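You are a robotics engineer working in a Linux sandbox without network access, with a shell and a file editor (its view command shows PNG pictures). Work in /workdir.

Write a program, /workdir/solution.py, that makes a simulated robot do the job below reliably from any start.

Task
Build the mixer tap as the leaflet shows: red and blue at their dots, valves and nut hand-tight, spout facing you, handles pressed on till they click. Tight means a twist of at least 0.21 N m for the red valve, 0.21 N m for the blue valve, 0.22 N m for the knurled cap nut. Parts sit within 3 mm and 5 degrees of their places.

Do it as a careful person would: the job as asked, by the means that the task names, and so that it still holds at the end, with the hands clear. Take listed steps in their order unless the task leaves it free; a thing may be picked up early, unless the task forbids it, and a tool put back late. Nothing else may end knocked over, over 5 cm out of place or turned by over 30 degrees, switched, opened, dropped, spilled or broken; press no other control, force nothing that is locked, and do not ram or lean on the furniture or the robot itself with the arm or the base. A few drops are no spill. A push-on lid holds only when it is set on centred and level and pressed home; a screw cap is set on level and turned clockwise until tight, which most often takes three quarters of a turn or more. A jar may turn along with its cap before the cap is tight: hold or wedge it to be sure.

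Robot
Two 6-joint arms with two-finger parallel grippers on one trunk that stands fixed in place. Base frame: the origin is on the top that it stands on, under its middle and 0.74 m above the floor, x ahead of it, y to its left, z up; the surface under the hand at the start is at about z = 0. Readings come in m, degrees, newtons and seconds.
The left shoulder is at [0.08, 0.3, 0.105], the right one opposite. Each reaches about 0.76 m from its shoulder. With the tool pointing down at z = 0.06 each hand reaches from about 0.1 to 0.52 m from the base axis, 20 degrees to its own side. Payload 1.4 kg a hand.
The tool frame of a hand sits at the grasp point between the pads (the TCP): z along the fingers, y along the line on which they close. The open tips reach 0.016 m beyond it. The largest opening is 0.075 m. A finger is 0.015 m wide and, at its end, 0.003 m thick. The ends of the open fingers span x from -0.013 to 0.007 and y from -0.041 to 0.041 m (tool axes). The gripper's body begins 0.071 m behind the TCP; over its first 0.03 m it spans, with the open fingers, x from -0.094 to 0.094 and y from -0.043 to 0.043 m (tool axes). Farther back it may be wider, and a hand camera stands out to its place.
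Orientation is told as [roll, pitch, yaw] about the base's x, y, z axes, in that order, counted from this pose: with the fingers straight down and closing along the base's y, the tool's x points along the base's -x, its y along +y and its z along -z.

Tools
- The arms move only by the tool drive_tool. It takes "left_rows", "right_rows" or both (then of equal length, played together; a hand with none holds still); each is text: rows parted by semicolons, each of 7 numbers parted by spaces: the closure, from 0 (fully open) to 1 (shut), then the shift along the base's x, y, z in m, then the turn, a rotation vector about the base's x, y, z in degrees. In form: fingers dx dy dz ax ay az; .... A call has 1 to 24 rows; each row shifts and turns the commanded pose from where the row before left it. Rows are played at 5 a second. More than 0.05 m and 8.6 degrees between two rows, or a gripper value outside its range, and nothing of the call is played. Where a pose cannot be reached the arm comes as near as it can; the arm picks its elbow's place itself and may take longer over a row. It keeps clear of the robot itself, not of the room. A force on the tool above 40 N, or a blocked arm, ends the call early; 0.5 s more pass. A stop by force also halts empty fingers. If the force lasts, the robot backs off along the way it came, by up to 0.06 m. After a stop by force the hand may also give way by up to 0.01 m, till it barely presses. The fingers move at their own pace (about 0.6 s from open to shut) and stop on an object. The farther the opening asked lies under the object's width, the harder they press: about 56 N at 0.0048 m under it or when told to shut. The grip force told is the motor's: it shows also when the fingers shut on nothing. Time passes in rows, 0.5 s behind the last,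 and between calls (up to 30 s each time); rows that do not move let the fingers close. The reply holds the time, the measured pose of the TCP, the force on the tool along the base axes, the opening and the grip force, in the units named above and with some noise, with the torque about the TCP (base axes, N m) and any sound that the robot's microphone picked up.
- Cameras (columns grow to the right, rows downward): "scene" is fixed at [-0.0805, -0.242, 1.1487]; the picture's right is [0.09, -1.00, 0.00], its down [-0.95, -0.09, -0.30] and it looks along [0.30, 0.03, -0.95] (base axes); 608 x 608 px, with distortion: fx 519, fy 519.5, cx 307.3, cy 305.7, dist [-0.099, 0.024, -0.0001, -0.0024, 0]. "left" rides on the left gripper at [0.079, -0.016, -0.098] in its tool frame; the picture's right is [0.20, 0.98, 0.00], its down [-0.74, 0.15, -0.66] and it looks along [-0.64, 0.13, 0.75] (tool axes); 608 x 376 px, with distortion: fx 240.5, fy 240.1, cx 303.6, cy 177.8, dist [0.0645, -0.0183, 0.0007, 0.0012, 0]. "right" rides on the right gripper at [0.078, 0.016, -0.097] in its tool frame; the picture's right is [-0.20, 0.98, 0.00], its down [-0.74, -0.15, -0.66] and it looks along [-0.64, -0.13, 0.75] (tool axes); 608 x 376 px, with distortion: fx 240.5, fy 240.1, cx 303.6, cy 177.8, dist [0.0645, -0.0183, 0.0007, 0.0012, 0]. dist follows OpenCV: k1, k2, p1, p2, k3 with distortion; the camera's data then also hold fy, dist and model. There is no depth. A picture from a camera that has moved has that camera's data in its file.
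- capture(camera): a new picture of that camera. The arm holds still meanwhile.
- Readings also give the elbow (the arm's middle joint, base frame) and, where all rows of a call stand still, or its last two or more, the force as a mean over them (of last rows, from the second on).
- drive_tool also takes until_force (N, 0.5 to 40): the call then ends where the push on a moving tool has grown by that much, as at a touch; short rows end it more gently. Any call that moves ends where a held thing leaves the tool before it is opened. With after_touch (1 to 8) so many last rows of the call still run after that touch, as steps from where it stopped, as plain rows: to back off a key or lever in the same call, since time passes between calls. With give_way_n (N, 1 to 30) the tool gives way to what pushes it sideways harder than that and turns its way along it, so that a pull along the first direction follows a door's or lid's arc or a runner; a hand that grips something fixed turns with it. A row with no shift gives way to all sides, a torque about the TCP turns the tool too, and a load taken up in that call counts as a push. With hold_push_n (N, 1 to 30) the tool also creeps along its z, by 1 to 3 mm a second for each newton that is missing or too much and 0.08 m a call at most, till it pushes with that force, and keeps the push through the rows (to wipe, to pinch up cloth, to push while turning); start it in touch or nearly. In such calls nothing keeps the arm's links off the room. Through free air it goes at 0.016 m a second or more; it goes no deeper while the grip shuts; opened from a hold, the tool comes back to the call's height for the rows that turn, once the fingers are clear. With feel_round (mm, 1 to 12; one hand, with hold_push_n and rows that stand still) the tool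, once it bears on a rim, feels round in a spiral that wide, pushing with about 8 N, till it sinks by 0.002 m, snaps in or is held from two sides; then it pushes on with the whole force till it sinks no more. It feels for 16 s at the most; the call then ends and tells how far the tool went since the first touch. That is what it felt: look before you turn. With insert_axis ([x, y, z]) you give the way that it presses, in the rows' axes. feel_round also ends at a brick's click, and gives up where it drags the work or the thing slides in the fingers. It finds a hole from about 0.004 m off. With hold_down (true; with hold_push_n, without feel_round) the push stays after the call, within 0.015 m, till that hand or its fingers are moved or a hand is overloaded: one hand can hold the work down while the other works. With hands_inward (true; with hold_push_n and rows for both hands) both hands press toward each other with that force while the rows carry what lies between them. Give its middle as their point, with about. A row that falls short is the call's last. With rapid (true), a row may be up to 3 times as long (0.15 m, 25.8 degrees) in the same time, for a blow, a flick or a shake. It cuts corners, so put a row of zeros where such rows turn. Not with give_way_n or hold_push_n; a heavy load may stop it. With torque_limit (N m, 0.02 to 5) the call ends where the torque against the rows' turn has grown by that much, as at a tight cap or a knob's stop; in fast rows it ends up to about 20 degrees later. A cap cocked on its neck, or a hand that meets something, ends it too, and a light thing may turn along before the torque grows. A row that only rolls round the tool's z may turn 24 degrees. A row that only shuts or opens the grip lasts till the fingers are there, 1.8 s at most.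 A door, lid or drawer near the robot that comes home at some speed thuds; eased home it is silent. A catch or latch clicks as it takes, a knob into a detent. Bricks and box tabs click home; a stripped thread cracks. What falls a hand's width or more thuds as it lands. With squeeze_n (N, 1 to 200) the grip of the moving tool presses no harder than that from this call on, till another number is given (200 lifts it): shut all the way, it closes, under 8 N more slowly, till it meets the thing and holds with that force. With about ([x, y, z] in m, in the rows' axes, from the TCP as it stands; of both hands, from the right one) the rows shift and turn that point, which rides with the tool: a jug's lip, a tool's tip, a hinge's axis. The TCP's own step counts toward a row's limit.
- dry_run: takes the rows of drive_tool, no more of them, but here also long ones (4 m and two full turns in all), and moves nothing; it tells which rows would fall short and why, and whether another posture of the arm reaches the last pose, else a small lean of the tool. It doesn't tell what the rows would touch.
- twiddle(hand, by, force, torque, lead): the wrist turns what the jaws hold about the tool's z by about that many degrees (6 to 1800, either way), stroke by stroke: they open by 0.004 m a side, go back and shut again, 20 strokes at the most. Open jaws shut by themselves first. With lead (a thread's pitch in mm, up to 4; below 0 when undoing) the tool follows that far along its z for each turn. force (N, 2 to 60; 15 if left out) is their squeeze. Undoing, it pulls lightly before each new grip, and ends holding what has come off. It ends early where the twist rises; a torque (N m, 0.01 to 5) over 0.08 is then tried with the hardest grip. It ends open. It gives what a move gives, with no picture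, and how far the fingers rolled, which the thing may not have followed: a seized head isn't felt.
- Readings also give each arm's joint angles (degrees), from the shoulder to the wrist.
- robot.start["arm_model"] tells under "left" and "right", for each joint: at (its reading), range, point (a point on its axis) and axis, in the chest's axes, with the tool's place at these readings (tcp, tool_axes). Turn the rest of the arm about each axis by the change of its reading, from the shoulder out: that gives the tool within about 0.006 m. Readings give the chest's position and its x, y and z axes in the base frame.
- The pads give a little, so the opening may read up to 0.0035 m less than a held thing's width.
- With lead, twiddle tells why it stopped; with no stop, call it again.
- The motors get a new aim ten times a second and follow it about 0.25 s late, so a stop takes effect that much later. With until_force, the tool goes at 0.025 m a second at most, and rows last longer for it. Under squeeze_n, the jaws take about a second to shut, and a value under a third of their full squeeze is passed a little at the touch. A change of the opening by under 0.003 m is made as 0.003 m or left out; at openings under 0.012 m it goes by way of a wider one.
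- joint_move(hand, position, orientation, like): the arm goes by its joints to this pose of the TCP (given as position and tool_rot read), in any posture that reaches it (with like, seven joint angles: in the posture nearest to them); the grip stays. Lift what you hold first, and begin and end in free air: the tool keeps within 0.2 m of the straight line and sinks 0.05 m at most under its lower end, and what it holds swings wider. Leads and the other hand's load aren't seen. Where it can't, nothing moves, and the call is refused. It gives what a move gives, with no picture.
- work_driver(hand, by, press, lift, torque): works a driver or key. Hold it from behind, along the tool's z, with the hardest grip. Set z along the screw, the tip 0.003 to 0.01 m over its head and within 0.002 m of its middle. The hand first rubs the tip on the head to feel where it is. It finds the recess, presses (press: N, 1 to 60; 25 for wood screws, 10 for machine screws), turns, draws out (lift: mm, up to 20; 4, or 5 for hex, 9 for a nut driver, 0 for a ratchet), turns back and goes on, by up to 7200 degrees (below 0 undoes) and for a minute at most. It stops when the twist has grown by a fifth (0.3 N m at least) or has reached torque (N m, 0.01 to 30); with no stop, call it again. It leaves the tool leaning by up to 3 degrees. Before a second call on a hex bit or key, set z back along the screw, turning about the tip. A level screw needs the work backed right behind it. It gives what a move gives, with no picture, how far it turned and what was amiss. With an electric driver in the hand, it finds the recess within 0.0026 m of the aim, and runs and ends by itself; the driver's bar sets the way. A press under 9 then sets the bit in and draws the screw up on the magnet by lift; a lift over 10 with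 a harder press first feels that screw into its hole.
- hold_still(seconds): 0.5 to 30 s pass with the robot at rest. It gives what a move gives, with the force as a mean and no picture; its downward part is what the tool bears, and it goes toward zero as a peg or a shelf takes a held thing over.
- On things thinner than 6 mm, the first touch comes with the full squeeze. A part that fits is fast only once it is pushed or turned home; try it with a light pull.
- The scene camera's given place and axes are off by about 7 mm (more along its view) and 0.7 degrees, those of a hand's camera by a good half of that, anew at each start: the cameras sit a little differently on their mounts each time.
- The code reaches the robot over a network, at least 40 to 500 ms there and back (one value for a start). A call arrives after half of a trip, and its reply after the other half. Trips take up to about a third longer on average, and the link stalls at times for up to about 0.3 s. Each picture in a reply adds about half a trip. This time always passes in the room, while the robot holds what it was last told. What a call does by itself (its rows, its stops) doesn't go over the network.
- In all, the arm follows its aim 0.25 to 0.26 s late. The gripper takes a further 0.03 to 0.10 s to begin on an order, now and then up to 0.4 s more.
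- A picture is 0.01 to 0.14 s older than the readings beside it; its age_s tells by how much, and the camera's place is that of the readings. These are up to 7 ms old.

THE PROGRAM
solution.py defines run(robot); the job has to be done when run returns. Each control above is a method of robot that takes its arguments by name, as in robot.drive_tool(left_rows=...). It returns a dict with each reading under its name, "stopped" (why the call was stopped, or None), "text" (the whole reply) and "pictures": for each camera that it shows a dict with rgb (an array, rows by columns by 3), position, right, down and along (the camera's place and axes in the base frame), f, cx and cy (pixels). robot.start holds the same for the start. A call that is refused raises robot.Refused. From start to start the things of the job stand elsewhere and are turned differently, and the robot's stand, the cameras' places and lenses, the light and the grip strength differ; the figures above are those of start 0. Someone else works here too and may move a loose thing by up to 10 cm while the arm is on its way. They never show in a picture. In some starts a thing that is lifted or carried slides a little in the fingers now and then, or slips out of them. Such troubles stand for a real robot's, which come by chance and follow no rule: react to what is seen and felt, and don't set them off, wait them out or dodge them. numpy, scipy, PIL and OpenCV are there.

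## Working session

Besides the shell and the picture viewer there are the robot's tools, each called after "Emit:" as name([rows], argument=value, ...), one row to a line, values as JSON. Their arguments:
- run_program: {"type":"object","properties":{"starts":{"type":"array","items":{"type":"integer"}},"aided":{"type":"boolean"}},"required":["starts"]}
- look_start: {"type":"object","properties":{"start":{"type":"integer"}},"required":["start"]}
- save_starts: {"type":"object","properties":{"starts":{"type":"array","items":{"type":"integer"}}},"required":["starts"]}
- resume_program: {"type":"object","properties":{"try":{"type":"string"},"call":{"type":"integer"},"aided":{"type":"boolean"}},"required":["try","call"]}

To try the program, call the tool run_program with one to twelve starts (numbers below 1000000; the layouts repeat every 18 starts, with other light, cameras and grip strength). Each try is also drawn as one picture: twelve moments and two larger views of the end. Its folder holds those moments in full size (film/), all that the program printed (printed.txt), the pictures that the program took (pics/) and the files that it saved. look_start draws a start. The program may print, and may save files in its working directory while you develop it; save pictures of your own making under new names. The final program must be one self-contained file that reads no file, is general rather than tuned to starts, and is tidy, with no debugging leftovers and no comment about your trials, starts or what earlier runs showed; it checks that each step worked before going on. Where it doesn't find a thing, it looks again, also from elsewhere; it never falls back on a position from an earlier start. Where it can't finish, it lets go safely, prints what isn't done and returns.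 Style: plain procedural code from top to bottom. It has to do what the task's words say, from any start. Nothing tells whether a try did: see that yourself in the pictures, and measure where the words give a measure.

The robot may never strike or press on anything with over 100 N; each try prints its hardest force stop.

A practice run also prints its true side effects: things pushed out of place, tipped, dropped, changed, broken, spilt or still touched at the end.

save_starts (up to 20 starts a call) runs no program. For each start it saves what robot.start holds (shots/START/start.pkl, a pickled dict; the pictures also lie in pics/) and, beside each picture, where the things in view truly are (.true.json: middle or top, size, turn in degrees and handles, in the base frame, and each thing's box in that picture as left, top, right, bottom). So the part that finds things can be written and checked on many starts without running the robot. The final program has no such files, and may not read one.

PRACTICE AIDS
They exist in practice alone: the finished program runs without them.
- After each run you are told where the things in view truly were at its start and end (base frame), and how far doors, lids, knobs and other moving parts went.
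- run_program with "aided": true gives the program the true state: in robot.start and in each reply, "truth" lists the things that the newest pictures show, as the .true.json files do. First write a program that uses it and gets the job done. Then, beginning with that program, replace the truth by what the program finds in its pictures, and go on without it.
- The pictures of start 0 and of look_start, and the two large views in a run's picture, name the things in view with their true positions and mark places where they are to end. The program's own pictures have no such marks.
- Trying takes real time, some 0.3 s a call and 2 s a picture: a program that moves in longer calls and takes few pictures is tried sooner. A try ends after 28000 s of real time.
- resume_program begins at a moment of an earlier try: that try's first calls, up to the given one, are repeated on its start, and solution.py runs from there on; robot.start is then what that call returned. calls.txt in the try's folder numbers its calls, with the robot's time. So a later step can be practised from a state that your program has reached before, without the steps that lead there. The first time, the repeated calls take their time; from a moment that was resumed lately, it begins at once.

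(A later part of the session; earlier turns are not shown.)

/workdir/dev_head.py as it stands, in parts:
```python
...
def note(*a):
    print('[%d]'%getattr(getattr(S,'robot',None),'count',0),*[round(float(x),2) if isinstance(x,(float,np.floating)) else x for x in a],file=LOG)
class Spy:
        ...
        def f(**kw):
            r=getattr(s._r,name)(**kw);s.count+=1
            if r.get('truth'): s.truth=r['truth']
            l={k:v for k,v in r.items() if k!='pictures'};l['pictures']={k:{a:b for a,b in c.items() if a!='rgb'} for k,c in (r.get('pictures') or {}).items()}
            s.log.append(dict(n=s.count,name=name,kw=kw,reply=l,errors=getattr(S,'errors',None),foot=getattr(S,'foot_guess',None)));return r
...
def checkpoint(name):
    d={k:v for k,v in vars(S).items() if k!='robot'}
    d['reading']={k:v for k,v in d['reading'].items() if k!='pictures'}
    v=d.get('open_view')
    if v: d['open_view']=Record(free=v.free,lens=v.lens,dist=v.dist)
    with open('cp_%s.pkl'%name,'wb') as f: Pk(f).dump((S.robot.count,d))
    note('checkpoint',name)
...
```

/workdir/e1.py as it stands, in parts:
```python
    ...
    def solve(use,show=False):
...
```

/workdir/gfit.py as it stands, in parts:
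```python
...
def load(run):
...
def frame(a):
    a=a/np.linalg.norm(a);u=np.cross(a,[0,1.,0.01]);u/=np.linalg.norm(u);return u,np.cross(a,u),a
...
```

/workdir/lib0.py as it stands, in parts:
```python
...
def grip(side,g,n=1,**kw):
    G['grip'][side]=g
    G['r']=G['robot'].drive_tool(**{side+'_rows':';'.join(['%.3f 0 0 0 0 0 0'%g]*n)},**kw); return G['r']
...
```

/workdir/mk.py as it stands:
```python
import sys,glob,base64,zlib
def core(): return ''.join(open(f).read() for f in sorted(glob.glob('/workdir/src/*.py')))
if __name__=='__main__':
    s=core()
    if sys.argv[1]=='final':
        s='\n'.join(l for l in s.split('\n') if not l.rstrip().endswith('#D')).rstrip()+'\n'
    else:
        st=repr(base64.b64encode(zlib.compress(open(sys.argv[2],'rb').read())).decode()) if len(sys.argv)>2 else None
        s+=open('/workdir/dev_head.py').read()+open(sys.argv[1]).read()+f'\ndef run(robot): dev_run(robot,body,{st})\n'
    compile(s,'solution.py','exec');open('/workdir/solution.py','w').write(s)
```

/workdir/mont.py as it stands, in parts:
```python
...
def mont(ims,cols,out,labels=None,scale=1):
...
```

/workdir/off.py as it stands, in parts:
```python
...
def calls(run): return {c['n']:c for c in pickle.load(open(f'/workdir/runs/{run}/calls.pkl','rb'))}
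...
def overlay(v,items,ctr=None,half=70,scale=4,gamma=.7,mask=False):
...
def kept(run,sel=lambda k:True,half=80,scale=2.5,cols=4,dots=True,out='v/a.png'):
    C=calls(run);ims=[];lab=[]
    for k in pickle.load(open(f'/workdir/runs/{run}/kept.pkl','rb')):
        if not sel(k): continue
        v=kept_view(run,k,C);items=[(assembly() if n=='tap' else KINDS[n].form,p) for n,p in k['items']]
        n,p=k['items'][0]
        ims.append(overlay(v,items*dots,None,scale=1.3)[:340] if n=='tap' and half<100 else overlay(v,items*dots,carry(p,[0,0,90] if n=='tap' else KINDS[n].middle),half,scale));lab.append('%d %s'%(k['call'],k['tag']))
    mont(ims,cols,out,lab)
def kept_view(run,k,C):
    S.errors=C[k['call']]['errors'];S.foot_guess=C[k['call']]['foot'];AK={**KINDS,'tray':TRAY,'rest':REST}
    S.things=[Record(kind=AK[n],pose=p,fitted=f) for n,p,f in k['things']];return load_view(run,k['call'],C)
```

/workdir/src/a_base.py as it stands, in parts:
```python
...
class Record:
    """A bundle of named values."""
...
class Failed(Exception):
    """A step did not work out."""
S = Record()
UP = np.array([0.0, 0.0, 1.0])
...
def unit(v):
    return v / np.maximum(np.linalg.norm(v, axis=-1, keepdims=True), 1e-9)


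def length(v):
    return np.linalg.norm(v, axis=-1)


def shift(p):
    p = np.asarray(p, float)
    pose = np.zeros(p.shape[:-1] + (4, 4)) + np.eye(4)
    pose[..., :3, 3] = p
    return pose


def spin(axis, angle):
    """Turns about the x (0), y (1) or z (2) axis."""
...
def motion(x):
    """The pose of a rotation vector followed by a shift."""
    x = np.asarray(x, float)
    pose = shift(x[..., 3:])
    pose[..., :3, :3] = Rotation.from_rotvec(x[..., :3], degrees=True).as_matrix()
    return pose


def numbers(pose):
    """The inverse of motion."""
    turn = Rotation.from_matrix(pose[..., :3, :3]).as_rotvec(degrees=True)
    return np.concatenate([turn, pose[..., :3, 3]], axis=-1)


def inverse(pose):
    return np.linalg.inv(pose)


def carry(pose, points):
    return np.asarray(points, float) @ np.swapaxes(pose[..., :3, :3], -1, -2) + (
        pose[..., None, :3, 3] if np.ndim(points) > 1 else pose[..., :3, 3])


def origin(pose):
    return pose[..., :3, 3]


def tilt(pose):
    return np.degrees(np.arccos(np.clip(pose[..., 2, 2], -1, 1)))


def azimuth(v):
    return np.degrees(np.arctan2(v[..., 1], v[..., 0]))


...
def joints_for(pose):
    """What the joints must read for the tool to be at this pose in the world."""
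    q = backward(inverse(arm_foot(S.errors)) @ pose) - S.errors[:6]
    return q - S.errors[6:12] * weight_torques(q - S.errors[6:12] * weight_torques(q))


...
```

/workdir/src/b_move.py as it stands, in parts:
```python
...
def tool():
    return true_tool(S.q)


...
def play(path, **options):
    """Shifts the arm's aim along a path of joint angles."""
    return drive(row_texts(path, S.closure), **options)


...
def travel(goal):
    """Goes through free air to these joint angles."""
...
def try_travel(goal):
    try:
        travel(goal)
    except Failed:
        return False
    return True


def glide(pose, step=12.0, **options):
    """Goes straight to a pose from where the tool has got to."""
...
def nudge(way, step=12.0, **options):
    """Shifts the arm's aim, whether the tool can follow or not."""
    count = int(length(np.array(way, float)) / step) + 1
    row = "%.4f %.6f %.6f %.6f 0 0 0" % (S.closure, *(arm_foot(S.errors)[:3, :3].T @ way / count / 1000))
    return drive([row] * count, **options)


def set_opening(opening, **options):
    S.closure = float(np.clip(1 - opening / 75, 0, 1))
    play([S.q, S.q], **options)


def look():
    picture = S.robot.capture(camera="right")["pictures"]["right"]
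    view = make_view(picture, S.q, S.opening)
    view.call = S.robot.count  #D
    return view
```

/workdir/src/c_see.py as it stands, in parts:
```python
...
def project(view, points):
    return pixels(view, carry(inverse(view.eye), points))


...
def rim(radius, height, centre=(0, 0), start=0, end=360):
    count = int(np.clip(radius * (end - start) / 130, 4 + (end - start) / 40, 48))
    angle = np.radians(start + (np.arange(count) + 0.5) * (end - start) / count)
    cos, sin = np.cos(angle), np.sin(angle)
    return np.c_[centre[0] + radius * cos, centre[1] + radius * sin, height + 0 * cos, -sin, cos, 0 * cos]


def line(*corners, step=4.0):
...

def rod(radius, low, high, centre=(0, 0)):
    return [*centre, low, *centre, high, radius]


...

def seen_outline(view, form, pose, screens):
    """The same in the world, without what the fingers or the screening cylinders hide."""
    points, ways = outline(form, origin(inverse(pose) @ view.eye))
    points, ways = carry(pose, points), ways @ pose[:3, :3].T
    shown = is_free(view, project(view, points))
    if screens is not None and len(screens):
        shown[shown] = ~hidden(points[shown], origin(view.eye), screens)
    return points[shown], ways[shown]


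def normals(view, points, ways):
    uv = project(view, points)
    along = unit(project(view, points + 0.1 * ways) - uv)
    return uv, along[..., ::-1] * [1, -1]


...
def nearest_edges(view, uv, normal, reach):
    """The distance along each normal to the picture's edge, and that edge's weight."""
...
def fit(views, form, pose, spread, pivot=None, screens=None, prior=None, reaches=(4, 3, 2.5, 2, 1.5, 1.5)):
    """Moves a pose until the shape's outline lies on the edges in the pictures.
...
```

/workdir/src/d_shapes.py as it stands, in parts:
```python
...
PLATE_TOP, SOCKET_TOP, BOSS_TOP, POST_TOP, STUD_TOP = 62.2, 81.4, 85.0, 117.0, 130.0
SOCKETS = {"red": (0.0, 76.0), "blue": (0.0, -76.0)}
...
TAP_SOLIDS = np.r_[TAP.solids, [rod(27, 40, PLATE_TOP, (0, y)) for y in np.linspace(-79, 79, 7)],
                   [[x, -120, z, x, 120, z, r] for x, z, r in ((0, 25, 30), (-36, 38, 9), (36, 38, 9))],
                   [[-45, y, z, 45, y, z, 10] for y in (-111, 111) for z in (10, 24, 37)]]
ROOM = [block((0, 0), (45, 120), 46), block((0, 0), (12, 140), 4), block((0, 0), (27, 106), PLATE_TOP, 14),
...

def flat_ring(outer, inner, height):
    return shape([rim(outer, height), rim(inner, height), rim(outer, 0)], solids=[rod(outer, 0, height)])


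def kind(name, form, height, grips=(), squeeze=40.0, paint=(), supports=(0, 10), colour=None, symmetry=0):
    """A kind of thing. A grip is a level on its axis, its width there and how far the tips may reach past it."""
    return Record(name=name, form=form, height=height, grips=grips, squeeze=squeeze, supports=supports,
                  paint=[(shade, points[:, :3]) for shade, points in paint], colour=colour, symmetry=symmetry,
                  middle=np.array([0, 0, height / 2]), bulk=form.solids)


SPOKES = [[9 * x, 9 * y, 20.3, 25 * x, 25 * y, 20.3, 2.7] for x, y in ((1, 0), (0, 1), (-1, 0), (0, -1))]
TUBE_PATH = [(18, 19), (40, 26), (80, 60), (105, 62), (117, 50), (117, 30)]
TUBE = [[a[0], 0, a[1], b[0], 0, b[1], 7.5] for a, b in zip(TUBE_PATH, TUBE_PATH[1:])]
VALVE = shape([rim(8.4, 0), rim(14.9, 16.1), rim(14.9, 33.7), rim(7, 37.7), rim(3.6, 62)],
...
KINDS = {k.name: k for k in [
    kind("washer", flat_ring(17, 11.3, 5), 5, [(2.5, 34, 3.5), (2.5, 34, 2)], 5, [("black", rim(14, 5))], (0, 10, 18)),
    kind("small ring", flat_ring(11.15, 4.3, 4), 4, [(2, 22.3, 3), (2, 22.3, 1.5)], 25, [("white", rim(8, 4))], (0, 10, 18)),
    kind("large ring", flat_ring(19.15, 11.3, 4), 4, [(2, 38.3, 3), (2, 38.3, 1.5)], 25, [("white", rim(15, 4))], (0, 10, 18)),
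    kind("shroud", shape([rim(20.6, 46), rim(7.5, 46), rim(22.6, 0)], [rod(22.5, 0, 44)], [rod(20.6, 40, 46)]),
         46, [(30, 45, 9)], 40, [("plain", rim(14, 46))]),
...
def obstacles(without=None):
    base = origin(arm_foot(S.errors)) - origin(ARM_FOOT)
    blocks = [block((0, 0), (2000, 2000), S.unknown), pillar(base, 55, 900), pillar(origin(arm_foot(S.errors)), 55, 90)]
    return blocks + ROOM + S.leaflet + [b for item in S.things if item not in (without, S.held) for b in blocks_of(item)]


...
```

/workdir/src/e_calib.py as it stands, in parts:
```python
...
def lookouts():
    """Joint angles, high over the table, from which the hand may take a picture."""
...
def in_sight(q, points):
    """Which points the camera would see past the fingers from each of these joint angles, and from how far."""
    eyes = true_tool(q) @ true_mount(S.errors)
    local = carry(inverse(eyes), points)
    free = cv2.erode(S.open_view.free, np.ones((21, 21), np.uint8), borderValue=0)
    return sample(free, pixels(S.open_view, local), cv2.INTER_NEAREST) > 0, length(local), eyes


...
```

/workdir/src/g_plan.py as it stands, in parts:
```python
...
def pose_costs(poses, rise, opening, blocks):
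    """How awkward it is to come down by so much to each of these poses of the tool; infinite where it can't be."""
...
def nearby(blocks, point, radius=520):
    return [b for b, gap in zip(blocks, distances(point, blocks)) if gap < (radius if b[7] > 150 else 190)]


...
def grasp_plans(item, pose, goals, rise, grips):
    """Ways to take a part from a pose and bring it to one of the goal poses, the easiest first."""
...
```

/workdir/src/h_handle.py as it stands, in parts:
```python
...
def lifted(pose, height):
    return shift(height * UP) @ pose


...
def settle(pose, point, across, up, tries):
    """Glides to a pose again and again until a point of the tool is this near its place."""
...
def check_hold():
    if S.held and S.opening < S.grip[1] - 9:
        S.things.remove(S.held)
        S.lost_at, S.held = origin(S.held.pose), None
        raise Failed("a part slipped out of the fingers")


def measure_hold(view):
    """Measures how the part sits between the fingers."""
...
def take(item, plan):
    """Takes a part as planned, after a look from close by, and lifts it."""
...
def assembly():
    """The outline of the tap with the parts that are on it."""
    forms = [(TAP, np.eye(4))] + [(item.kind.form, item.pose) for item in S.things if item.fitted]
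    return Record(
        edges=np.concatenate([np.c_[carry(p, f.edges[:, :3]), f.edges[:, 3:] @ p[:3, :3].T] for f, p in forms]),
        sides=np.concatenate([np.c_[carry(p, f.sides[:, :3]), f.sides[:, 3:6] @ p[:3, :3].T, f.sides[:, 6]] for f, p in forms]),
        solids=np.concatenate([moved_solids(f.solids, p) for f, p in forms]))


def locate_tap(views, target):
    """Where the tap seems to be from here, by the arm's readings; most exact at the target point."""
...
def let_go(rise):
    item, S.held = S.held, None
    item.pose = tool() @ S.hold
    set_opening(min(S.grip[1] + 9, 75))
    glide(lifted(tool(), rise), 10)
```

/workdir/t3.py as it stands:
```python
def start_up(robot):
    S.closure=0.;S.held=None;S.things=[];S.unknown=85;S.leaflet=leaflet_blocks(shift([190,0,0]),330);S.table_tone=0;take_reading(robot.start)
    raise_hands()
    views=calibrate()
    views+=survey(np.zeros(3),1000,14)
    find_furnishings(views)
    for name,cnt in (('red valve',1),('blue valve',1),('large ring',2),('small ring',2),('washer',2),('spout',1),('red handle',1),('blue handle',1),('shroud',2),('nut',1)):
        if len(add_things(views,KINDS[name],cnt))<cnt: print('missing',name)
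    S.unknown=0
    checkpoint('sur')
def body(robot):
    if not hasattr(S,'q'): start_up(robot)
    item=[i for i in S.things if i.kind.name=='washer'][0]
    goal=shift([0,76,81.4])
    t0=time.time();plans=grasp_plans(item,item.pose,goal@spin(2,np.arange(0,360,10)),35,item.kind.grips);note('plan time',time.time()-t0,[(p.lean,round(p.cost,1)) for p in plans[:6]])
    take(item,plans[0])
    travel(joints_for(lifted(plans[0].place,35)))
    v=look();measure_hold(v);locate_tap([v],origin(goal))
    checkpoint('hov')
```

View /workdir/v/a.png

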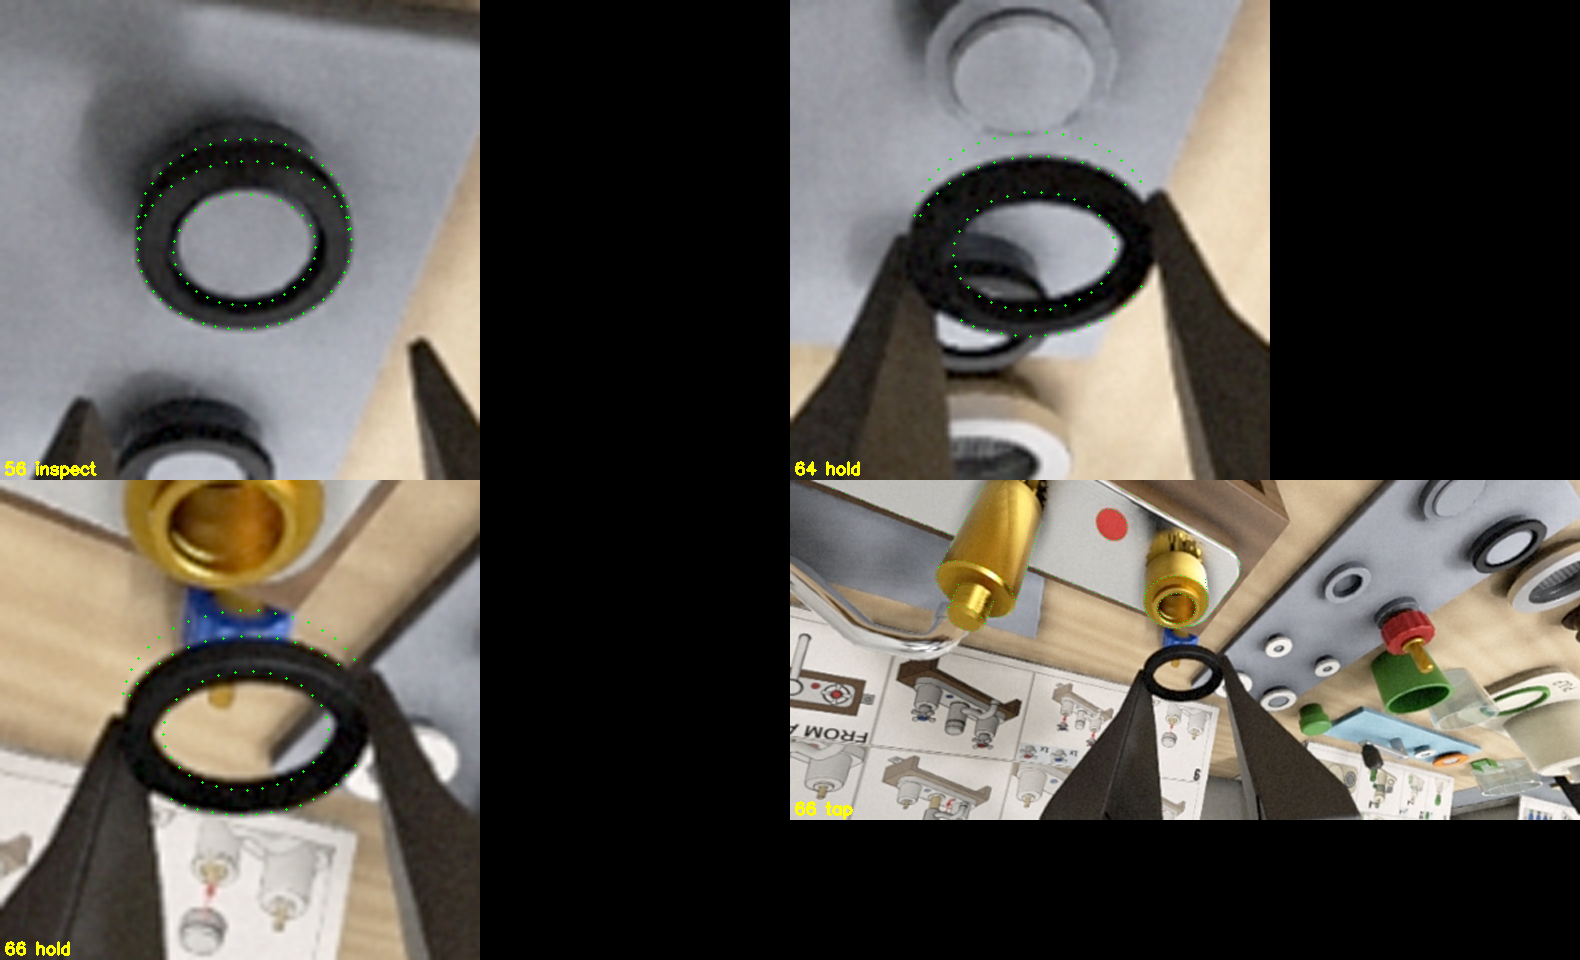

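```bash
cd /workdir && python - <<'E'
s=open('/workdir/src/c_see.py').read()
a=s.index('def rod(');b=s.index('def seen_outline')
s=s[:a]+'''def bar(a, b, radius, bore=0.0):
    return [*a, *b, radius, bore]


def rod(radius, low, high, centre=(0, 0), bore=0.0):
    return bar((*centre, low), (*centre, high), radius, bore)


def shape(edges, rods=(), solids=(), creases=True):
    """Sharp edges, cylinders whose sides show, and cylinders that only hide what is behind them.

    Without creases, an edge shows only where it stands against the background.
    """
    sides = [np.c_[piece, np.full(len(piece), way * r[6])] for r in rods for way in (1, -1)
             for piece in [line(r[:3], r[3:6], step=2.5)]]
    return Record(edges=np.concatenate(edges), sides=np.concatenate(sides + [np.zeros((0, 7))]),
                  solids=np.array(list(rods) + list(solids), float).reshape(-1, 8), creases=creases)


def moved_solids(solids, pose):
    return np.c_[carry(pose, solids[:, :3]), carry(pose, solids[:, 3:6]), solids[:, 6:]]


def hidden(points, eye, solids, skin=0.3):
    """Which points lie behind one of the cylinders, as seen from the eye."""
    axis = unit(solids[:, 3:6] - solids[:, :3])
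    height = length(solids[:, 3:6] - solids[:, :3])
    start = points[:, None] - solids[:, :3]
    way = (eye - points)[:, None]
    start_z, way_z = (start * axis).sum(2), (way * axis).sum(2) + 1e-9
    a = (way * way).sum(2) - way_z**2 + 1e-9
    b = (start * way).sum(2) - start_z * way_z
    c = (start * start).sum(2) - start_z**2
    square = b * b - a * (c - (solids[:, 6] - skin) ** 2)
    root = np.sqrt(np.maximum(square, 0))
    low, high = (skin - start_z) / way_z, (height - skin - start_z) / way_z
    enter = np.maximum(np.maximum((-b - root) / a, np.minimum(low, high)), 0)
    leave = np.minimum(np.minimum((-b + root) / a, np.maximum(low, high)), 1)
    widest = np.maximum((a * enter + 2 * b) * enter, (a * leave + 2 * b) * leave) + c
    return ((square > 0) & (leave > enter) & (widest >= (solids[:, 7] + skin) ** 2 * (solids[:, 7] > 0))).any(1)


def outline(form, eye):
    """The points and directions of a shape's edges that face an eye given in the shape's frame."""
    middle, axis, radius = form.sides[:, :3], form.sides[:, 3:6], form.sides[:, 6:]
    toward = eye - middle
    toward -= axis * (toward * axis).sum(1, keepdims=True)
    near = np.minimum(abs(radius) / length(toward)[:, None], 0.99)
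    side = abs(radius) * near * unit(toward) + radius * np.sqrt(1 - near**2) * np.cross(axis, unit(toward))
    points, ways = np.r_[form.edges[:, :3], middle + side], np.r_[form.edges[:, 3:], axis]
    shown = ~hidden(points, eye, form.solids)
    if not form.creases:
        shown &= ~hidden(points, 2 * points - eye, form.solids)
    return points[shown], ways[shown]


'''+s[b:]
open('/workdir/src/c_see.py','w').write(s)
s=open('/workdir/src/d_shapes.py').read()
s=s.replace("[[x, -120, z, x, 120, z, r] for","[bar((x, -120, z), (x, 120, z), r) for").replace("[[-45, y, z, 45, y, z, 10] for","[bar((-45, y, z), (45, y, z), 10) for")
s=s.replace("[[9 * x, 9 * y, 20.3, 25 * x, 25 * y, 20.3, 2.7] for","[bar((9 * x, 9 * y, 20.3), (25 * x, 25 * y, 20.3), 2.7) for").replace("[[a[0], 0, a[1], b[0], 0, b[1], 7.5] for","[bar((a[0], 0, a[1]), (b[0], 0, b[1]), 7.5) for")
s=s.replace('''def flat_ring(outer, inner, height):
    return shape([rim(outer, height), rim(inner, height), rim(outer, 0)], solids=[rod(outer, 0, height)])''','''def flat_ring(outer, inner, height):
    return shape([rim(r, z) for z in (height, 0) for r in (outer, inner)], solids=[rod(outer, 0, height, bore=inner)],
                 creases=False)''')
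open('/workdir/src/d_shapes.py','w').write(s)
s=open('/workdir/src/h_handle.py').read()
s=s.replace("for f, p in forms]))\n","for f, p in forms]), creases=True)\n")
open('/workdir/src/h_handle.py','w').write(s)
s=open('/workdir/off.py').read()
s+='''def fit_dims(build,x0,obs,free=None,reaches=(4,3,2,1.5,1.5,1.2,1.2),sx=1.0):
    """obs: list of [view,pose,spread,hiding]; joint fit of dimensions and poses"""
    x=np.array(x0,float);free=list(range(len(x))) if free is None else free;pri=[o[1] for o in obs]
    for reach in reaches:
        H=np.eye(len(free))/sx**2;g=(np.array(x0,float)-x)[free]/sx**2;form=build(x);res=[]
        for o,p0 in zip(obs,pri):
            v=o[0];f=fit([v],form,o[1],o[2],None,o[3],p0,(reach,reach));o[1]=f.pose
            P,W=seen_outline(v,form,f.pose,o[3])
            if len(P)<8: continue
            uv,n=normals(v,P,W);gap,w=nearest_edges(v,uv,n,reach);res+=list(gap[w>.5]);w=w/(1+(3*gap/reach)**2)/.6
            J=[]
            for i in free:
                y=x.copy();y[i]+=.002;Q=seen_outline(v,build(y),f.pose,o[3])[0]
                d=length(P[:,None]-Q[None]);k=d.argmin(1);J.append(((project(v,Q[k])-uv)*n).sum(1)/.002*(d.min(1)<.02))
            piv=shift(origin(f.pose));K=((project(v,carry(piv@motion(.01*np.eye(6))@inverse(piv),P))-uv)*n).sum(2)/.01
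            J=np.array(J);A=np.linalg.inv((K*w)@K.T+np.diag(1/np.array(o[2],float)**2));B=(J*w)@K.T
            H+=(J*w)@J.T-B@A@B.T;g+=J@(w*gap)
        x[free]+=np.linalg.solve(H,g)
    print('dims',x,'sd',np.sqrt(np.diag(np.linalg.inv(H))),'median gap',np.median(np.abs(res)).round(2),len(res));return x
'''
open('/workdir/off.py','w').write(s)
E
cat > t.py <<'E'
exec(open('off.py').read())
run='011_start4';C=calls(run);K=pickle.load(open(f'runs/{run}/kept.pkl','rb'))
obs=[[kept_view(run,k,C),k['items'][0][1],[3,8,1,3,3,3],None] for k in K if k['tag']=='hold']
b=lambda x:flat_ring(*x)
x=fit_dims(b,[17,12,4],obs,[1,2],(6,5,4,3,2,1.5,1.5,1.2))
for o in obs: print(numbers(inverse(o[0].tool)@o[1]),tilt(o[1]))
mont([overlay(o[0],[(b(x),o[1])],origin(o[1]),50,6) for o in obs],2,'v/a.png')
E
python t.py
```

```text
dims [17.   12.84  3.99] sd [0.2 0.3] median gap 0.05 127
[139.39 -98.75 -18.31   1.78  -0.38  12.84] 1.8485301080002858
[138.52 -97.73 -18.97   2.88  -0.21  11.39] 2.10794083329088
```

View /workdir/v/a.png

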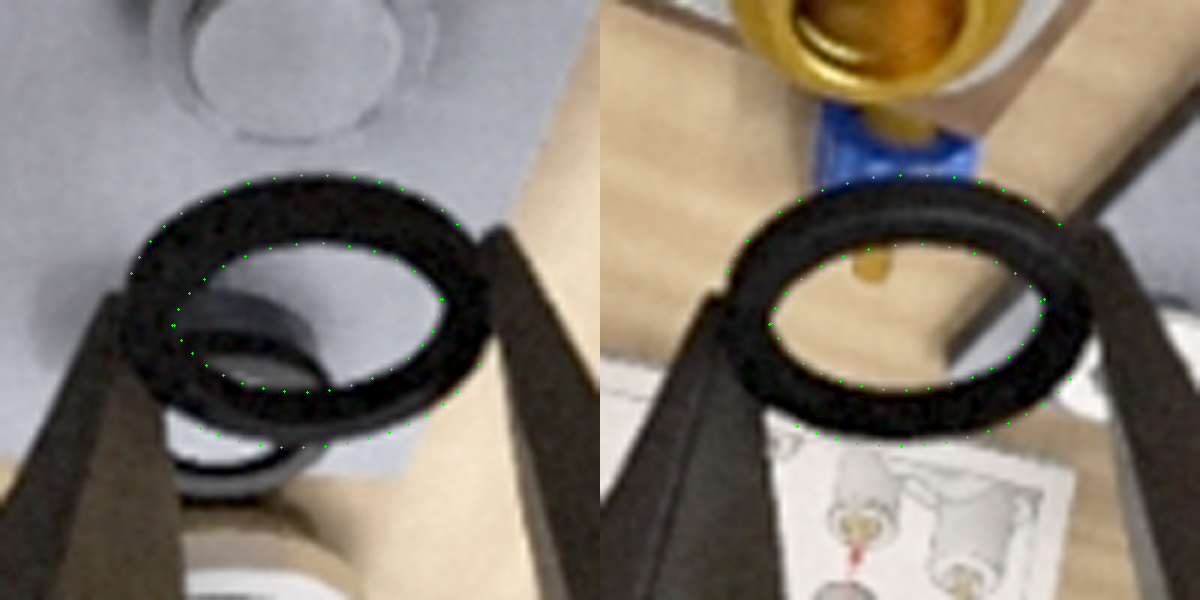

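```bash
cd /workdir && cat > src/i_steps.py <<'E'
# ---------------------------------------------------------------- putting parts on the tap

def step(name, site, seat, entry, clear, stop):
    """Heights of the part's foot: at its seat, where it meets its pin, over the pin's tip, and where it is let go."""
    return Record(kind=KINDS[name], site=np.array([*site, 0.0]), seat=seat, entry=entry, clear=clear, stop=stop)


POST = (0, 0)
STEPS = (
    [step("washer", at, SOCKET_TOP, BOSS_TOP, BOSS_TOP, SOCKET_TOP) for at in SOCKETS.values()]
    + [step(colour + " valve", at, 69.5, BOSS_TOP, BOSS_TOP, 72) for colour, at in SOCKETS.items()]
    + [step("shroud", at, PLATE_TOP, 87, 132, PLATE_TOP) for at in SOCKETS.values()]
    + [step("small ring", at, 108.2, 131.5, 132, 111.5) for at in SOCKETS.values()]
    + [step("large ring", POST, PLATE_TOP, POST_TOP, STUD_TOP, 65.5), step("spout", POST, 66.2, POST_TOP, STUD_TOP, 66.2),
       step("large ring", POST, 115.7, POST_TOP, STUD_TOP, 115.7), step("nut", POST, 119.7, STUD_TOP, STUD_TOP, 122)]
    + [step(colour + " handle", at, 112.2, 131.5, 132, 118) for colour, at in SOCKETS.items()])


def goal_poses(job):
    yaws = [180] if job.kind.symmetry == 1 else np.arange(0, 360, 10)
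    return shift(job.site + job.stop * UP) @ spin(2, yaws)


def hover_height(job):
    return job.clear + 12 - job.stop


def placing_pose(job):
    """The easiest pose of the tool that brings the part, as it is held, to its place."""
    places = goal_poses(job) @ inverse(S.hold)
    blocks = nearby(obstacles(), job.site)
    costs = pose_costs(places, hover_height(job), S.grip[1] + 8, blocks)
    if not np.isfinite(costs.min()):
        raise Failed("the part can't be brought to its place as it is held")
    return places[costs.argmin()]


def sight(job):
    """Looks at the held part and the tap; returns where the tap seems to be."""
    view = look()
    check_hold()
    measure_hold(view)
    return locate_tap([view], job.site + job.entry * UP).pose


def held_pose(tap):
    """The held part's pose in the tap's frame."""
    return inverse(tap) @ tool() @ S.hold


def carry_pose(job, tap, height, offset=(0, 0)):
    """The pose of the tool that holds the part upright with its foot at this height over its place."""
    now = held_pose(tap)
    yaw = 180 if job.kind.symmetry == 1 else azimuth(np.array([now[0, 0] + now[1, 1], now[1, 0] - now[0, 1]]))
    return tap @ shift(job.site + [*offset, height]) @ spin(2, yaw) @ inverse(S.hold)


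E
cat > t4.py <<'E'
exec(open('/workdir/t3.py').read().split('def body')[0])
def fetch(job):
    best=None
    for item in S.things:
        if item.kind is job.kind and not item.fitted:
            plans=grasp_plans(item,item.pose,goal_poses(job),hover_height(job),item.kind.grips[:2 if 'ring' in item.kind.name or item.kind.name=='washer' else 1])
            if plans and (best is None or plans[0].cost<best[1].cost): best=item,plans[0]
    take(*best)
    travel(joints_for(lifted(placing_pose(job),hover_height(job))))
    return sight(job)
def probe(job,tap,offs,depth=5):
    foot=origin(S.hold)
    for o in offs:
        settle(carry_pose(job,tap,job.entry+4,o),foot,.5,1.2,3)
        glide(carry_pose(job,tap,job.entry+1.5,o))
        a=numbers(held_pose(tap))[3:]-job.site;f0=np.array(S.reading['right_force'])
        nudge(-(depth+1.5)*UP,3)
        b=numbers(held_pose(tap))[3:]-job.site
        note('probe',o,'from',a-job.entry*UP,'to',b-job.entry*UP,'df',np.array(S.reading['right_force'])-f0,'IN' if b[2]<job.entry-2 else '')
        nudge((depth+5)*UP,3)
def around(job,n=6,dist=170):
    c=job.site+job.seat*UP;q=lookouts();seen,d,eyes=in_sight(q,np.array([c,c+[0,0,job.kind.height],[0,0,60],[0,0,130]]))
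    ok=seen.all(1)&(d[:,0]<230);q,eyes=q[ok],eyes[ok];dirs=unit(origin(eyes)-c);got=[]
    for k in range(n):
        b=np.argmin(d[ok][:,0]) if not got else np.argmax(length(dirs[:,None]-np.array(got)).min(1));got.append(dirs[b])
        if try_travel(q[b]): locate_tap([look()],c)
def put(job,tap):
    foot=origin(S.hold);item=S.held
    for o in [(0,0),(0,0),(.8,0),(-.8,0),(0,.8),(0,-.8),(1.5,0),(-1.5,0)]:
        settle(carry_pose(job,tap,job.entry+4,o),foot,.5,1.2,3)
        glide(carry_pose(job,tap,job.entry+1.5,o));a=numbers(held_pose(tap))[3:]-job.site
        depth=min(5,job.entry-job.stop+1)
        nudge(-(depth+1.5)*UP,3)
        b=numbers(held_pose(tap))[3:]-job.site
        note('put',o,'from',a-job.entry*UP,'to',b-job.entry*UP)
        if b[2]<job.entry-depth+2.8: break
        nudge((depth+5)*UP,3)
    if job.entry-job.stop>5:
        glide(carry_pose(job,tap,job.stop,o),6);note('down',numbers(held_pose(tap))[3:]-job.site,S.reading['right_force'])
    tap=sight(job);note('seen',numbers(held_pose(tap))[3:]-job.site,tilt(held_pose(tap)))
    return tap
def finish(job):
    item=S.held;let_go(40);item.fitted=True;P=item.pose;item.pose=shift(job.site+job.seat*UP)@spin(2,azimuth(P[:3,0]))
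    locate_tap([look()],job.site+job.seat*UP)
E
cat > t5.py <<'E'
exec(open('/workdir/t4.py').read())
def body(robot):
    job=STEPS[0];tap=sight(job)
    probe(job,tap,[(x,0) for x in (0,1,2,-1,-2)]+[(0,y) for y in (1,2,-1,-2)],4)
    tap=sight(job);put(job,tap);finish(job)
    job=STEPS[1];tap=fetch(job);put(job,tap);finish(job)
    around(job)
    checkpoint('s2')
    job=STEPS[2];tap=fetch(job)
    probe(job,tap,[(x,0) for x in (0,1,2,-1,-2)]+[(0,y) for y in (1,2,-1,-2)],5)
    tap=sight(job);put(job,tap)
    checkpoint('v')
E
sed -i 's/flat_ring(17, 11.3, 5), 5,/flat_ring(16.8, 12.5, 4.2), 5,/' src/d_shapes.py; python mk.py t5.py runs/011_start4/cp_hov.pkl; tail -3 runs/011_start4/calls.txt
```

```text
64 119.1 s capture
65 122.8 s drive_tool
66 122.8 s capture
```

Emit:
resume_program(try="011_start4", call=66, aided=true)

```text
start 4: the program ran to its end; ended at 309 s after 179 calls; force stops 0; side effects: mx valve0 is still touched; picture: runs/012_start4/film.png
truly, at the start (base frame, m): black sealing washer middle [0.26, 0.122, 0.021], turned -91.0 degrees; valve shroud middle [0.176, -0.354, 0.023], turned 92.0 degrees; small white ring middle [0.395, 0.119, 0.02], turned -91.0 degrees; large white ring middle [0.46, 0.117, 0.02], turned -91.0 degrees; black sealing washer middle [0.259, 0.058, 0.021], turned -91.0 degrees; valve shroud middle [0.258, -0.364, 0.023], turned -134.0 degrees; small white ring middle [0.394, 0.055, 0.02], turned -91.0 degrees; large white ring middle [0.459, 0.053, 0.02], turned -91.0 degrees; swivel spout middle [0.458, -0.244, 0.045], turned -178.0 degrees; red valve middle [0.327, 0.12, 0.041], turned -91.0 degrees; red-capped handle middle [0.273, -0.222, 0.014], turned 36.0 degrees; blue valve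 middle [0.431, -0.025, 0.016], turned -160.0 degrees; blue-capped handle middle [0.348, -0.344, 0.014], turned 144.0 degrees; knurled cap nut middle [0.255, -0.135, 0.011], turned 129.0 degrees; clear juice cup middle [0.368, 0.285, 0.026], turned -90.0 degrees; crank middle [0.478, 0.329, 0.039], turned -90.0 degrees
truly, at the end (base frame, m): valve shroud middle [0.176, -0.354, 0.023], turned 92.0 degrees; small white ring middle [0.395, 0.119, 0.02], turned -91.0 degrees; large white ring middle [0.46, 0.117, 0.02], turned -91.0 degrees; black sealing washer middle [0.347, -0.074, 0.084], turned -160.0 degrees; small white ring middle [0.394, 0.055, 0.02], turned -91.0 degrees; large white ring middle [0.459, 0.053, 0.02], turned -91.0 degrees; swivel spout middle [0.458, -0.244, 0.045], turned -178.0 degrees; red valve middle [0.348, -0.074, 0.105], turned -111.0 degrees; red-capped handle middle [0.273, -0.222, 0.014], turned 36.0 degrees; blue valve middle [0.431, -0.025, 0.016], turned -160.0 degrees; blue-capped handle middle [0.348, -0.344, 0.014], turned 144.0 degrees; knurled cap nut middle [0.255, -0.135, 0.011], turned 129.0 degrees; grey parts board middle [0.359, 0.088, 0.011], turned -91.0 degrees; clear juice cup middle [0.368, 0.285, 0.026], turned -90.0 degrees; juicer stand middle [0.348, 0.475, 0.058], turned -90.0 degrees; grey spout rest middle [0.458, -0.235, 0.023], turned -88.0 degrees
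calls 245 real 189 cpu 2
```

```bash
cd /workdir; grep -v settle runs/012_start4/log.txt | cut -c1-170; grep -c settle runs/012_start4/log.txt; grep settle runs/012_start4/log.txt | head -24 | cut -c1-40 | paste - - - -
```

```text
[67] hold washer 0.9 0.99 [-0.18  5.38  0.17 -1.34 -0.22 -1.72] 33.2
[67] tap 0.93 250 [ 0.03 -0.14 -0.03  0.31 -0.9   0.39] doubt [0.12 0.12 0.13 0.11 0.04 0.13]
[72] probe (0, 0) from [0.99 0.83 2.39] to [-0.15  1.53 -2.22] df [-0.7 -1.4 -0.2] IN
[78] probe (1, 0) from [ 0.35 -0.48  2.68] to [ 0.45 -0.47 -0.22] df [0.3 1.9 0.8] 
[84] probe (2, 0) from [3.52 0.07 1.71] to [3.57 0.08 1.22] df [-2.2 -0.6  2.5] 
[90] probe (-1, 0) from [-0.07  1.45  3.69] to [ 0.03  1.55 -1.41] df [-1.8 -0.4 -0.3] 
[96] probe (-2, 0) from [-1.91  0.46  4.37] to [-2.22 -0.19  0.37] df [-0.6 -0.1  2.8] 
[101] probe (0, 1) from [0.4  1.85 3.49] to [ 0.6   0.69 -3.  ] df [-0.2  0.8  0.2] IN
[106] probe (0, 2) from [0.1  2.96 3.19] to [0.09 2.75 1.09] df [-1.3 -1.3  2.7] 
[111] probe (0, -1) from [-1.5  -1.93  1.17] to [-1.4  -1.94 -1.33] df [-1.1  1.2  0.9] 
[116] probe (0, -2) from [ 1.11 -1.05  4.29] to [ 0.41  0.32 -0.32] df [ 0.2 -0.9  0.6] 
[118] hold washer 0.71 0.88 [-0.67 -8.29  0.56  0.85  0.16 -1.39] 32.9
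[118] tap 0.87 232 [-0.04  0.03 -0.16  0.78 -1.39  0.77] doubt [0.09 0.11 0.1  0.1  0.04 0.1 ]
[122] put (0, 0) from [ 1.2  -0.85  2.31] to [ 0.83 -0.24  1.8 ]
[128] put (0, 0) from [-0.08  0.35  3.3 ] to [0.96 1.08 2.  ]
[134] put (0.8, 0) from [ 0.58 -0.49  2.21] to [ 0.33 -0.05  2.1 ]
[138] put (-0.8, 0) from [-0.94  0.01  2.  ] to [-1.93  0.79 -2.41]
[139] hold washer 0.78 0.88 [-0.06 -0.63  0.03 -0.64 -0.12  0.88] 32.9
[139] tap 0.86 200 [-0.14 -0.04 -0.03 -0.31 -0.05  1.11] doubt [0.09 0.1  0.1  0.1  0.05 0.12]
[139] seen [-0.17 -0.13 81.45] 0.43
[142] tap 0.88 324 [ 0.28 -0.06  0.35 -0.18 -0.31  0.03] doubt [0.13 0.11 0.11 0.09 0.04 0.13]
[143] take washer lean 17.5 cost 2.7 gap 5.5 [ 64.42  41.    69.68  54.65  83.25 -22.67] [ 14.13  -0.21 111.01  52.63  90.9    6.12]
[145] inspect washer 0.79 0.9 0.79 [-0.2  -1.57  3.58] [ 0.79  0.59 -0.02 -1.2  -4.07  3.58]
[149] gripped 33.8 4.7 [ 117.86 -117.41  -18.36    2.68    0.     13.51]
[151] hold washer 0.84 0.97 [-0.08 -1.4   0.1   0.06  0.02 -1.51] 33.8
[153] hold washer 0.88 0.98 [ 0.27 -0.13 -0.32 -0.13 -0.06  0.4 ] 33.8
[153] tap 0.85 446 [-0.09 -0.28 -0.   -0.13 -0.23  0.51] doubt [0.06 0.13 0.06 0.12 0.07 0.15]
[158] put (0, 0) from [-0.88  0.07  1.9 ] to [-0.15 -0.05 -2.08]
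[159] hold washer 0.81 0.84 [ 0.06 -6.86 -0.06 -0.03  0.03 -0.05] 33.8
[159] tap 0.83 430 [-0.02 -0.2   0.14  0.01 -0.57  0.24] doubt [0.06 0.14 0.06 0.13 0.07 0.14]
[159] seen [-0.    0.43 83.27] 6.85
[162] tap 0.86 524 [ 0.08 -0.21  0.02  0.03 -0.85  0.3 ] doubt [0.07 0.13 0.06 0.13 0.06 0.17]
[164] tap 0.83 492 [-0.03 -0.43  0.16  0.27  0.22 -0.39] doubt [0.06 0.14 0.07 0.18 0.06 0.15]
[166] tap 0.84 310 [ 0.14 -0.29 -0.49 -0.2  -0.92  0.39] doubt [0.08 0.12 0.09 0.1  0.11 0.18]
[169] tap 0.85 471 [-0.2  -1.01  0.21  0.22  0.28  1.26] doubt [0.1  0.16 0.05 0.08 0.12 0.29]
[171] tap 0.81 461 [-0.08 -0.56 -0.12  0.   -0.49  0.3 ] doubt [0.06 0.09 0.04 0.08 0.23 0.17]
[173] tap 0.86 364 [ 0.   -0.18  0.08 -0.17  0.59 -0.31] doubt [0.1  0.13 0.07 0.11 0.08 0.17]
[175] tap 0.89 312 [ 0.28 -0.07  0.04  0.2  -0.37  0.14] doubt [0.27 0.17 0.15 0.15 0.12 0.31]
[175] checkpoint s2
[176] take red valve lean 25.0 cost 2.28 gap 5.5 [57.07 36.73 75.65 41.65 88.17 -0.32] [ 37.53   7.14 102.27  46.35  88.58  -0.01]
[178] inspect red valve 0.71 0.9 0.92 [1.32 0.66 0.1 ] [-0.57 -0.2  -0.32  0.32 -0.34  0.1 ]
[185] gripped 30.0 33.2 [  78.69 -136.45  -17.32   10.78    0.02   30.67]
[187] hold red valve 0.55 0.82 [-0.02  1.02  0.04 -1.02 -0.22 -0.87] 30.0
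[189] hold red valve 0.65 0.88 [-0.13  0.61  0.25 -0.14  0.01  0.3 ] 30.0
[189] tap 0.86 299 [ 0.13  0.02  0.19  0.53 -0.89  0.1 ] doubt [0.1  0.12 0.14 0.1  0.04 0.1 ]
[194] probe (0, 0) from [0.99 0.48 4.19] to [ 0.98  1.11 -1.09] df [-0.7 -0.4 -1.8] 
[198] probe (1, 0) from [1.13 1.11 4.4 ] to [ 1.42  0.94 -1.47] df [-0.3  0.2 -1.3] 
[203] probe (2, 0) from [ 2.07 -0.24  2.08] to [ 1.53  0.11 -4.52] df [ 0.5 -1.7  0.4] IN
[209] probe (-1, 0) from [-1.43 -0.47  2.46] to [-1.34 -0.93  0.28] df [ 0.  -0.5  2.5] 
[215] probe (-2, 0) from [-2.56 -1.41  0.71] to [-2.25 -0.65  0.16] df [3.2 0.7 6.2] 
[221] probe (0, 1) from [-0.25  0.64  0.55] to [ 0.22  1.35 -4.72] df [-1.4  0.4  0.4] IN
[225] probe (0, 2) from [0.21 2.3  4.08] to [-0.07  3.26  0.39] df [1.5 1.7 0.8] 
[231] probe (0, -1) from [-0.25 -1.93  2.67] to [-0.88 -1.9   0.16] df [-1.9 -0.3  2.7] 
[236] probe (0, -2) from [ 0.99 -1.26  2.5 ] to [ 0.96 -1.36  0.34] df [ 0.3  1.2 -0.2] 
[238] hold red valve 0.61 0.9 [ 0.18  0.91 -0.38  0.36 -0.06 -0.17] 30.0
[238] tap 0.84 281 [ 0.07 -0.05  0.23  0.17 -0.61  0.41] doubt [0.09 0.14 0.15 0.1  0.04 0.1 ]
[243] put (0, 0) from [ 0.27 -0.17  2.69] to [ 0.33  0.41 -2.49]
[244] down [ 0.94  1.51 74.37] [1.7, 1.1, 2.3]
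[245] hold red valve 0.53 0.79 [ 0.05  2.7  -0.12  0.47  0.03 -0.35] 30.0
[245] tap 0.76 259 [ 0.06 -0.1   0.4  -0.42 -0.03  0.3 ] doubt [0.08 0.14 0.13 0.1  0.04 0.09]
[245] seen [ 0.2  -0.21 74.58] 2.2
[245] checkpoint v
66
[68]   settle [-0.16 -0.6  -0.4 ]	[69]   settle [ 0.11 -0.15 -2.13]	[70]   settle [ 0.71 -0.14 -1.33]	[74]   settle [0.53 0.07 0.81]
[75]   settle [ 1.   -0.35  0.7 ]	[76]   settle [-0.27  0.71  0.2 ]	[80]   settle [0.51 0.58 1.4 ]	[81]   settle [-0.83  0.42  0.59]
[82]   settle [-0.02 -0.28  0.39]	[86]   settle [ 1.72  0.25 -0.9 ]	[87]   settle [-1.61 -1.53 -0.95]	[88]   settle [-0.76 -0.18 -0.14]
[92]   settle [ 1.1   1.24 -0.02]	[93]   settle [1.11 0.39 1.78]	[94]   settle [-1.65  0.02  1.15]	[98]   settle [-0.51  0.04  0.88]
[99]   settle [0.29 0.14 0.29]	[103]   settle [ 0.5  -0.47  1.29]	[104]   settle [ 0.15 -0.04  0.78]	[108]   settle [ 0.68  1.85 -0.01]
[109]   settle [-0.05  0.42 -0.32]	[113]   settle [-0.66 -0.31 -0.03]	[114]   settle [0.17 0.02 0.98]	[119]   settle [ 0.17 -0.82  2.29]
```

```bash
cd /workdir && cat > t5.py <<'E'
exec(open('/workdir/t4.py').read())
def turn_path(c,ang,drop=0,step=6):
    n=int(abs(ang)/step)+1;a=np.linspace(0,1,n+1)
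    return joints_for(shift(c-a[:,None]*drop*UP)@spin(2,a*ang)@shift(-c)@tool())
def state(tag,tap):
    P=held_pose(tap);note(tag,numbers(P)[3:],'yaw %.1f tilt %.1f'%(azimuth(P[:3,0]),tilt(P)),'F',S.reading['right_force'],'M',S.reading['right_moment'],S.opening,[l for l in S.reading['text'].split('\n') if not l.startswith(('left','right','chest','t:'))])
def body(robot):
    job=STEPS[2];tap=sight(job);c=origin(tap@shift(job.site))
    for k in range(3): nudge(-2*UP);state('push',tap)
    tap=sight(job);state('seen',tap)
    for st in range(5):
        for k in range(3):
            ok=play(turn_path(c,-30),torque_limit=.5);state('turn',tap)
        tap=sight(job);state('seen',tap)
        if not ok: break
        P=tool();z=held_pose(tap)[2,3]
        set_opening(42);play(turn_path(c,90 if st else 140));glide(shift(c)@spin(2,90 if st else 140)@shift(-c)@P);set_opening(0,squeeze_n=40);nudge(-2*UP)
        tap=sight(job);state('regrip',tap)
E
python mk.py t5.py runs/012_start4/cp_v.pkl
```

```text
(no output)
```

Emit:
resume_program(try="012_start4", call=245, aided=true)

```text
start 4: the program ran to its end; ended at 381 s after 55 calls; force stops 0; side effects: mx valve0 is still touched; picture: runs/013_start4/film.png
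truly, at the start (base frame, m): black sealing washer middle [0.26, 0.122, 0.021], turned -91.0 degrees; valve shroud middle [0.176, -0.354, 0.023], turned 92.0 degrees; small white ring middle [0.395, 0.119, 0.02], turned -91.0 degrees; large white ring middle [0.46, 0.117, 0.02], turned -91.0 degrees; black sealing washer middle [0.259, 0.058, 0.021], turned -91.0 degrees; valve shroud middle [0.258, -0.364, 0.023], turned -134.0 degrees; small white ring middle [0.394, 0.055, 0.02], turned -91.0 degrees; large white ring middle [0.459, 0.053, 0.02], turned -91.0 degrees; swivel spout middle [0.458, -0.244, 0.045], turned -178.0 degrees; red valve middle [0.327, 0.12, 0.041], turned -91.0 degrees; red-capped handle middle [0.273, -0.222, 0.014], turned 36.0 degrees; blue valve middle [0.431, -0.025, 0.016], turned -160.0 degrees; blue-capped handle middle [0.348, -0.344, 0.014], turned 144.0 degrees; knurled cap nut middle [0.255, -0.135, 0.011], turned 129.0 degrees; clear juice cup middle [0.368, 0.285, 0.026], turned -90.0 degrees; crank middle [0.478, 0.329, 0.039], turned -90.0 degrees
truly, at the end (base frame, m): black sealing washer middle [0.348, -0.226, 0.084], turned -163.0 degrees; valve shroud middle [0.176, -0.354, 0.023], turned 92.0 degrees; small white ring middle [0.395, 0.119, 0.02], turned -91.0 degrees; large white ring middle [0.46, 0.117, 0.02], turned -91.0 degrees; black sealing washer middle [0.347, -0.074, 0.084], turned 171.0 degrees; small white ring middle [0.394, 0.055, 0.02], turned -91.0 degrees; large white ring middle [0.459, 0.053, 0.02], turned -91.0 degrees; swivel spout middle [0.458, -0.244, 0.045], turned -178.0 degrees; red valve middle [0.348, -0.074, 0.104], turned 170.0 degrees; red-capped handle middle [0.273, -0.222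, 0.014], turned 36.0 degrees; blue valve middle [0.431, -0.025, 0.016], turned -160.0 degrees; knurled cap nut middle [0.255, -0.135, 0.011], turned 129.0 degrees; grey parts board middle [0.359, 0.088, 0.011], turned -91.0 degrees; clear juice cup middle [0.368, 0.285, 0.026], turned -90.0 degrees; juicer stand middle [0.348, 0.475, 0.058], turned -90.0 degrees; grey spout rest middle [0.458, -0.235, 0.023], turned -88.0 degrees
calls 300 real 74 cpu 1
```

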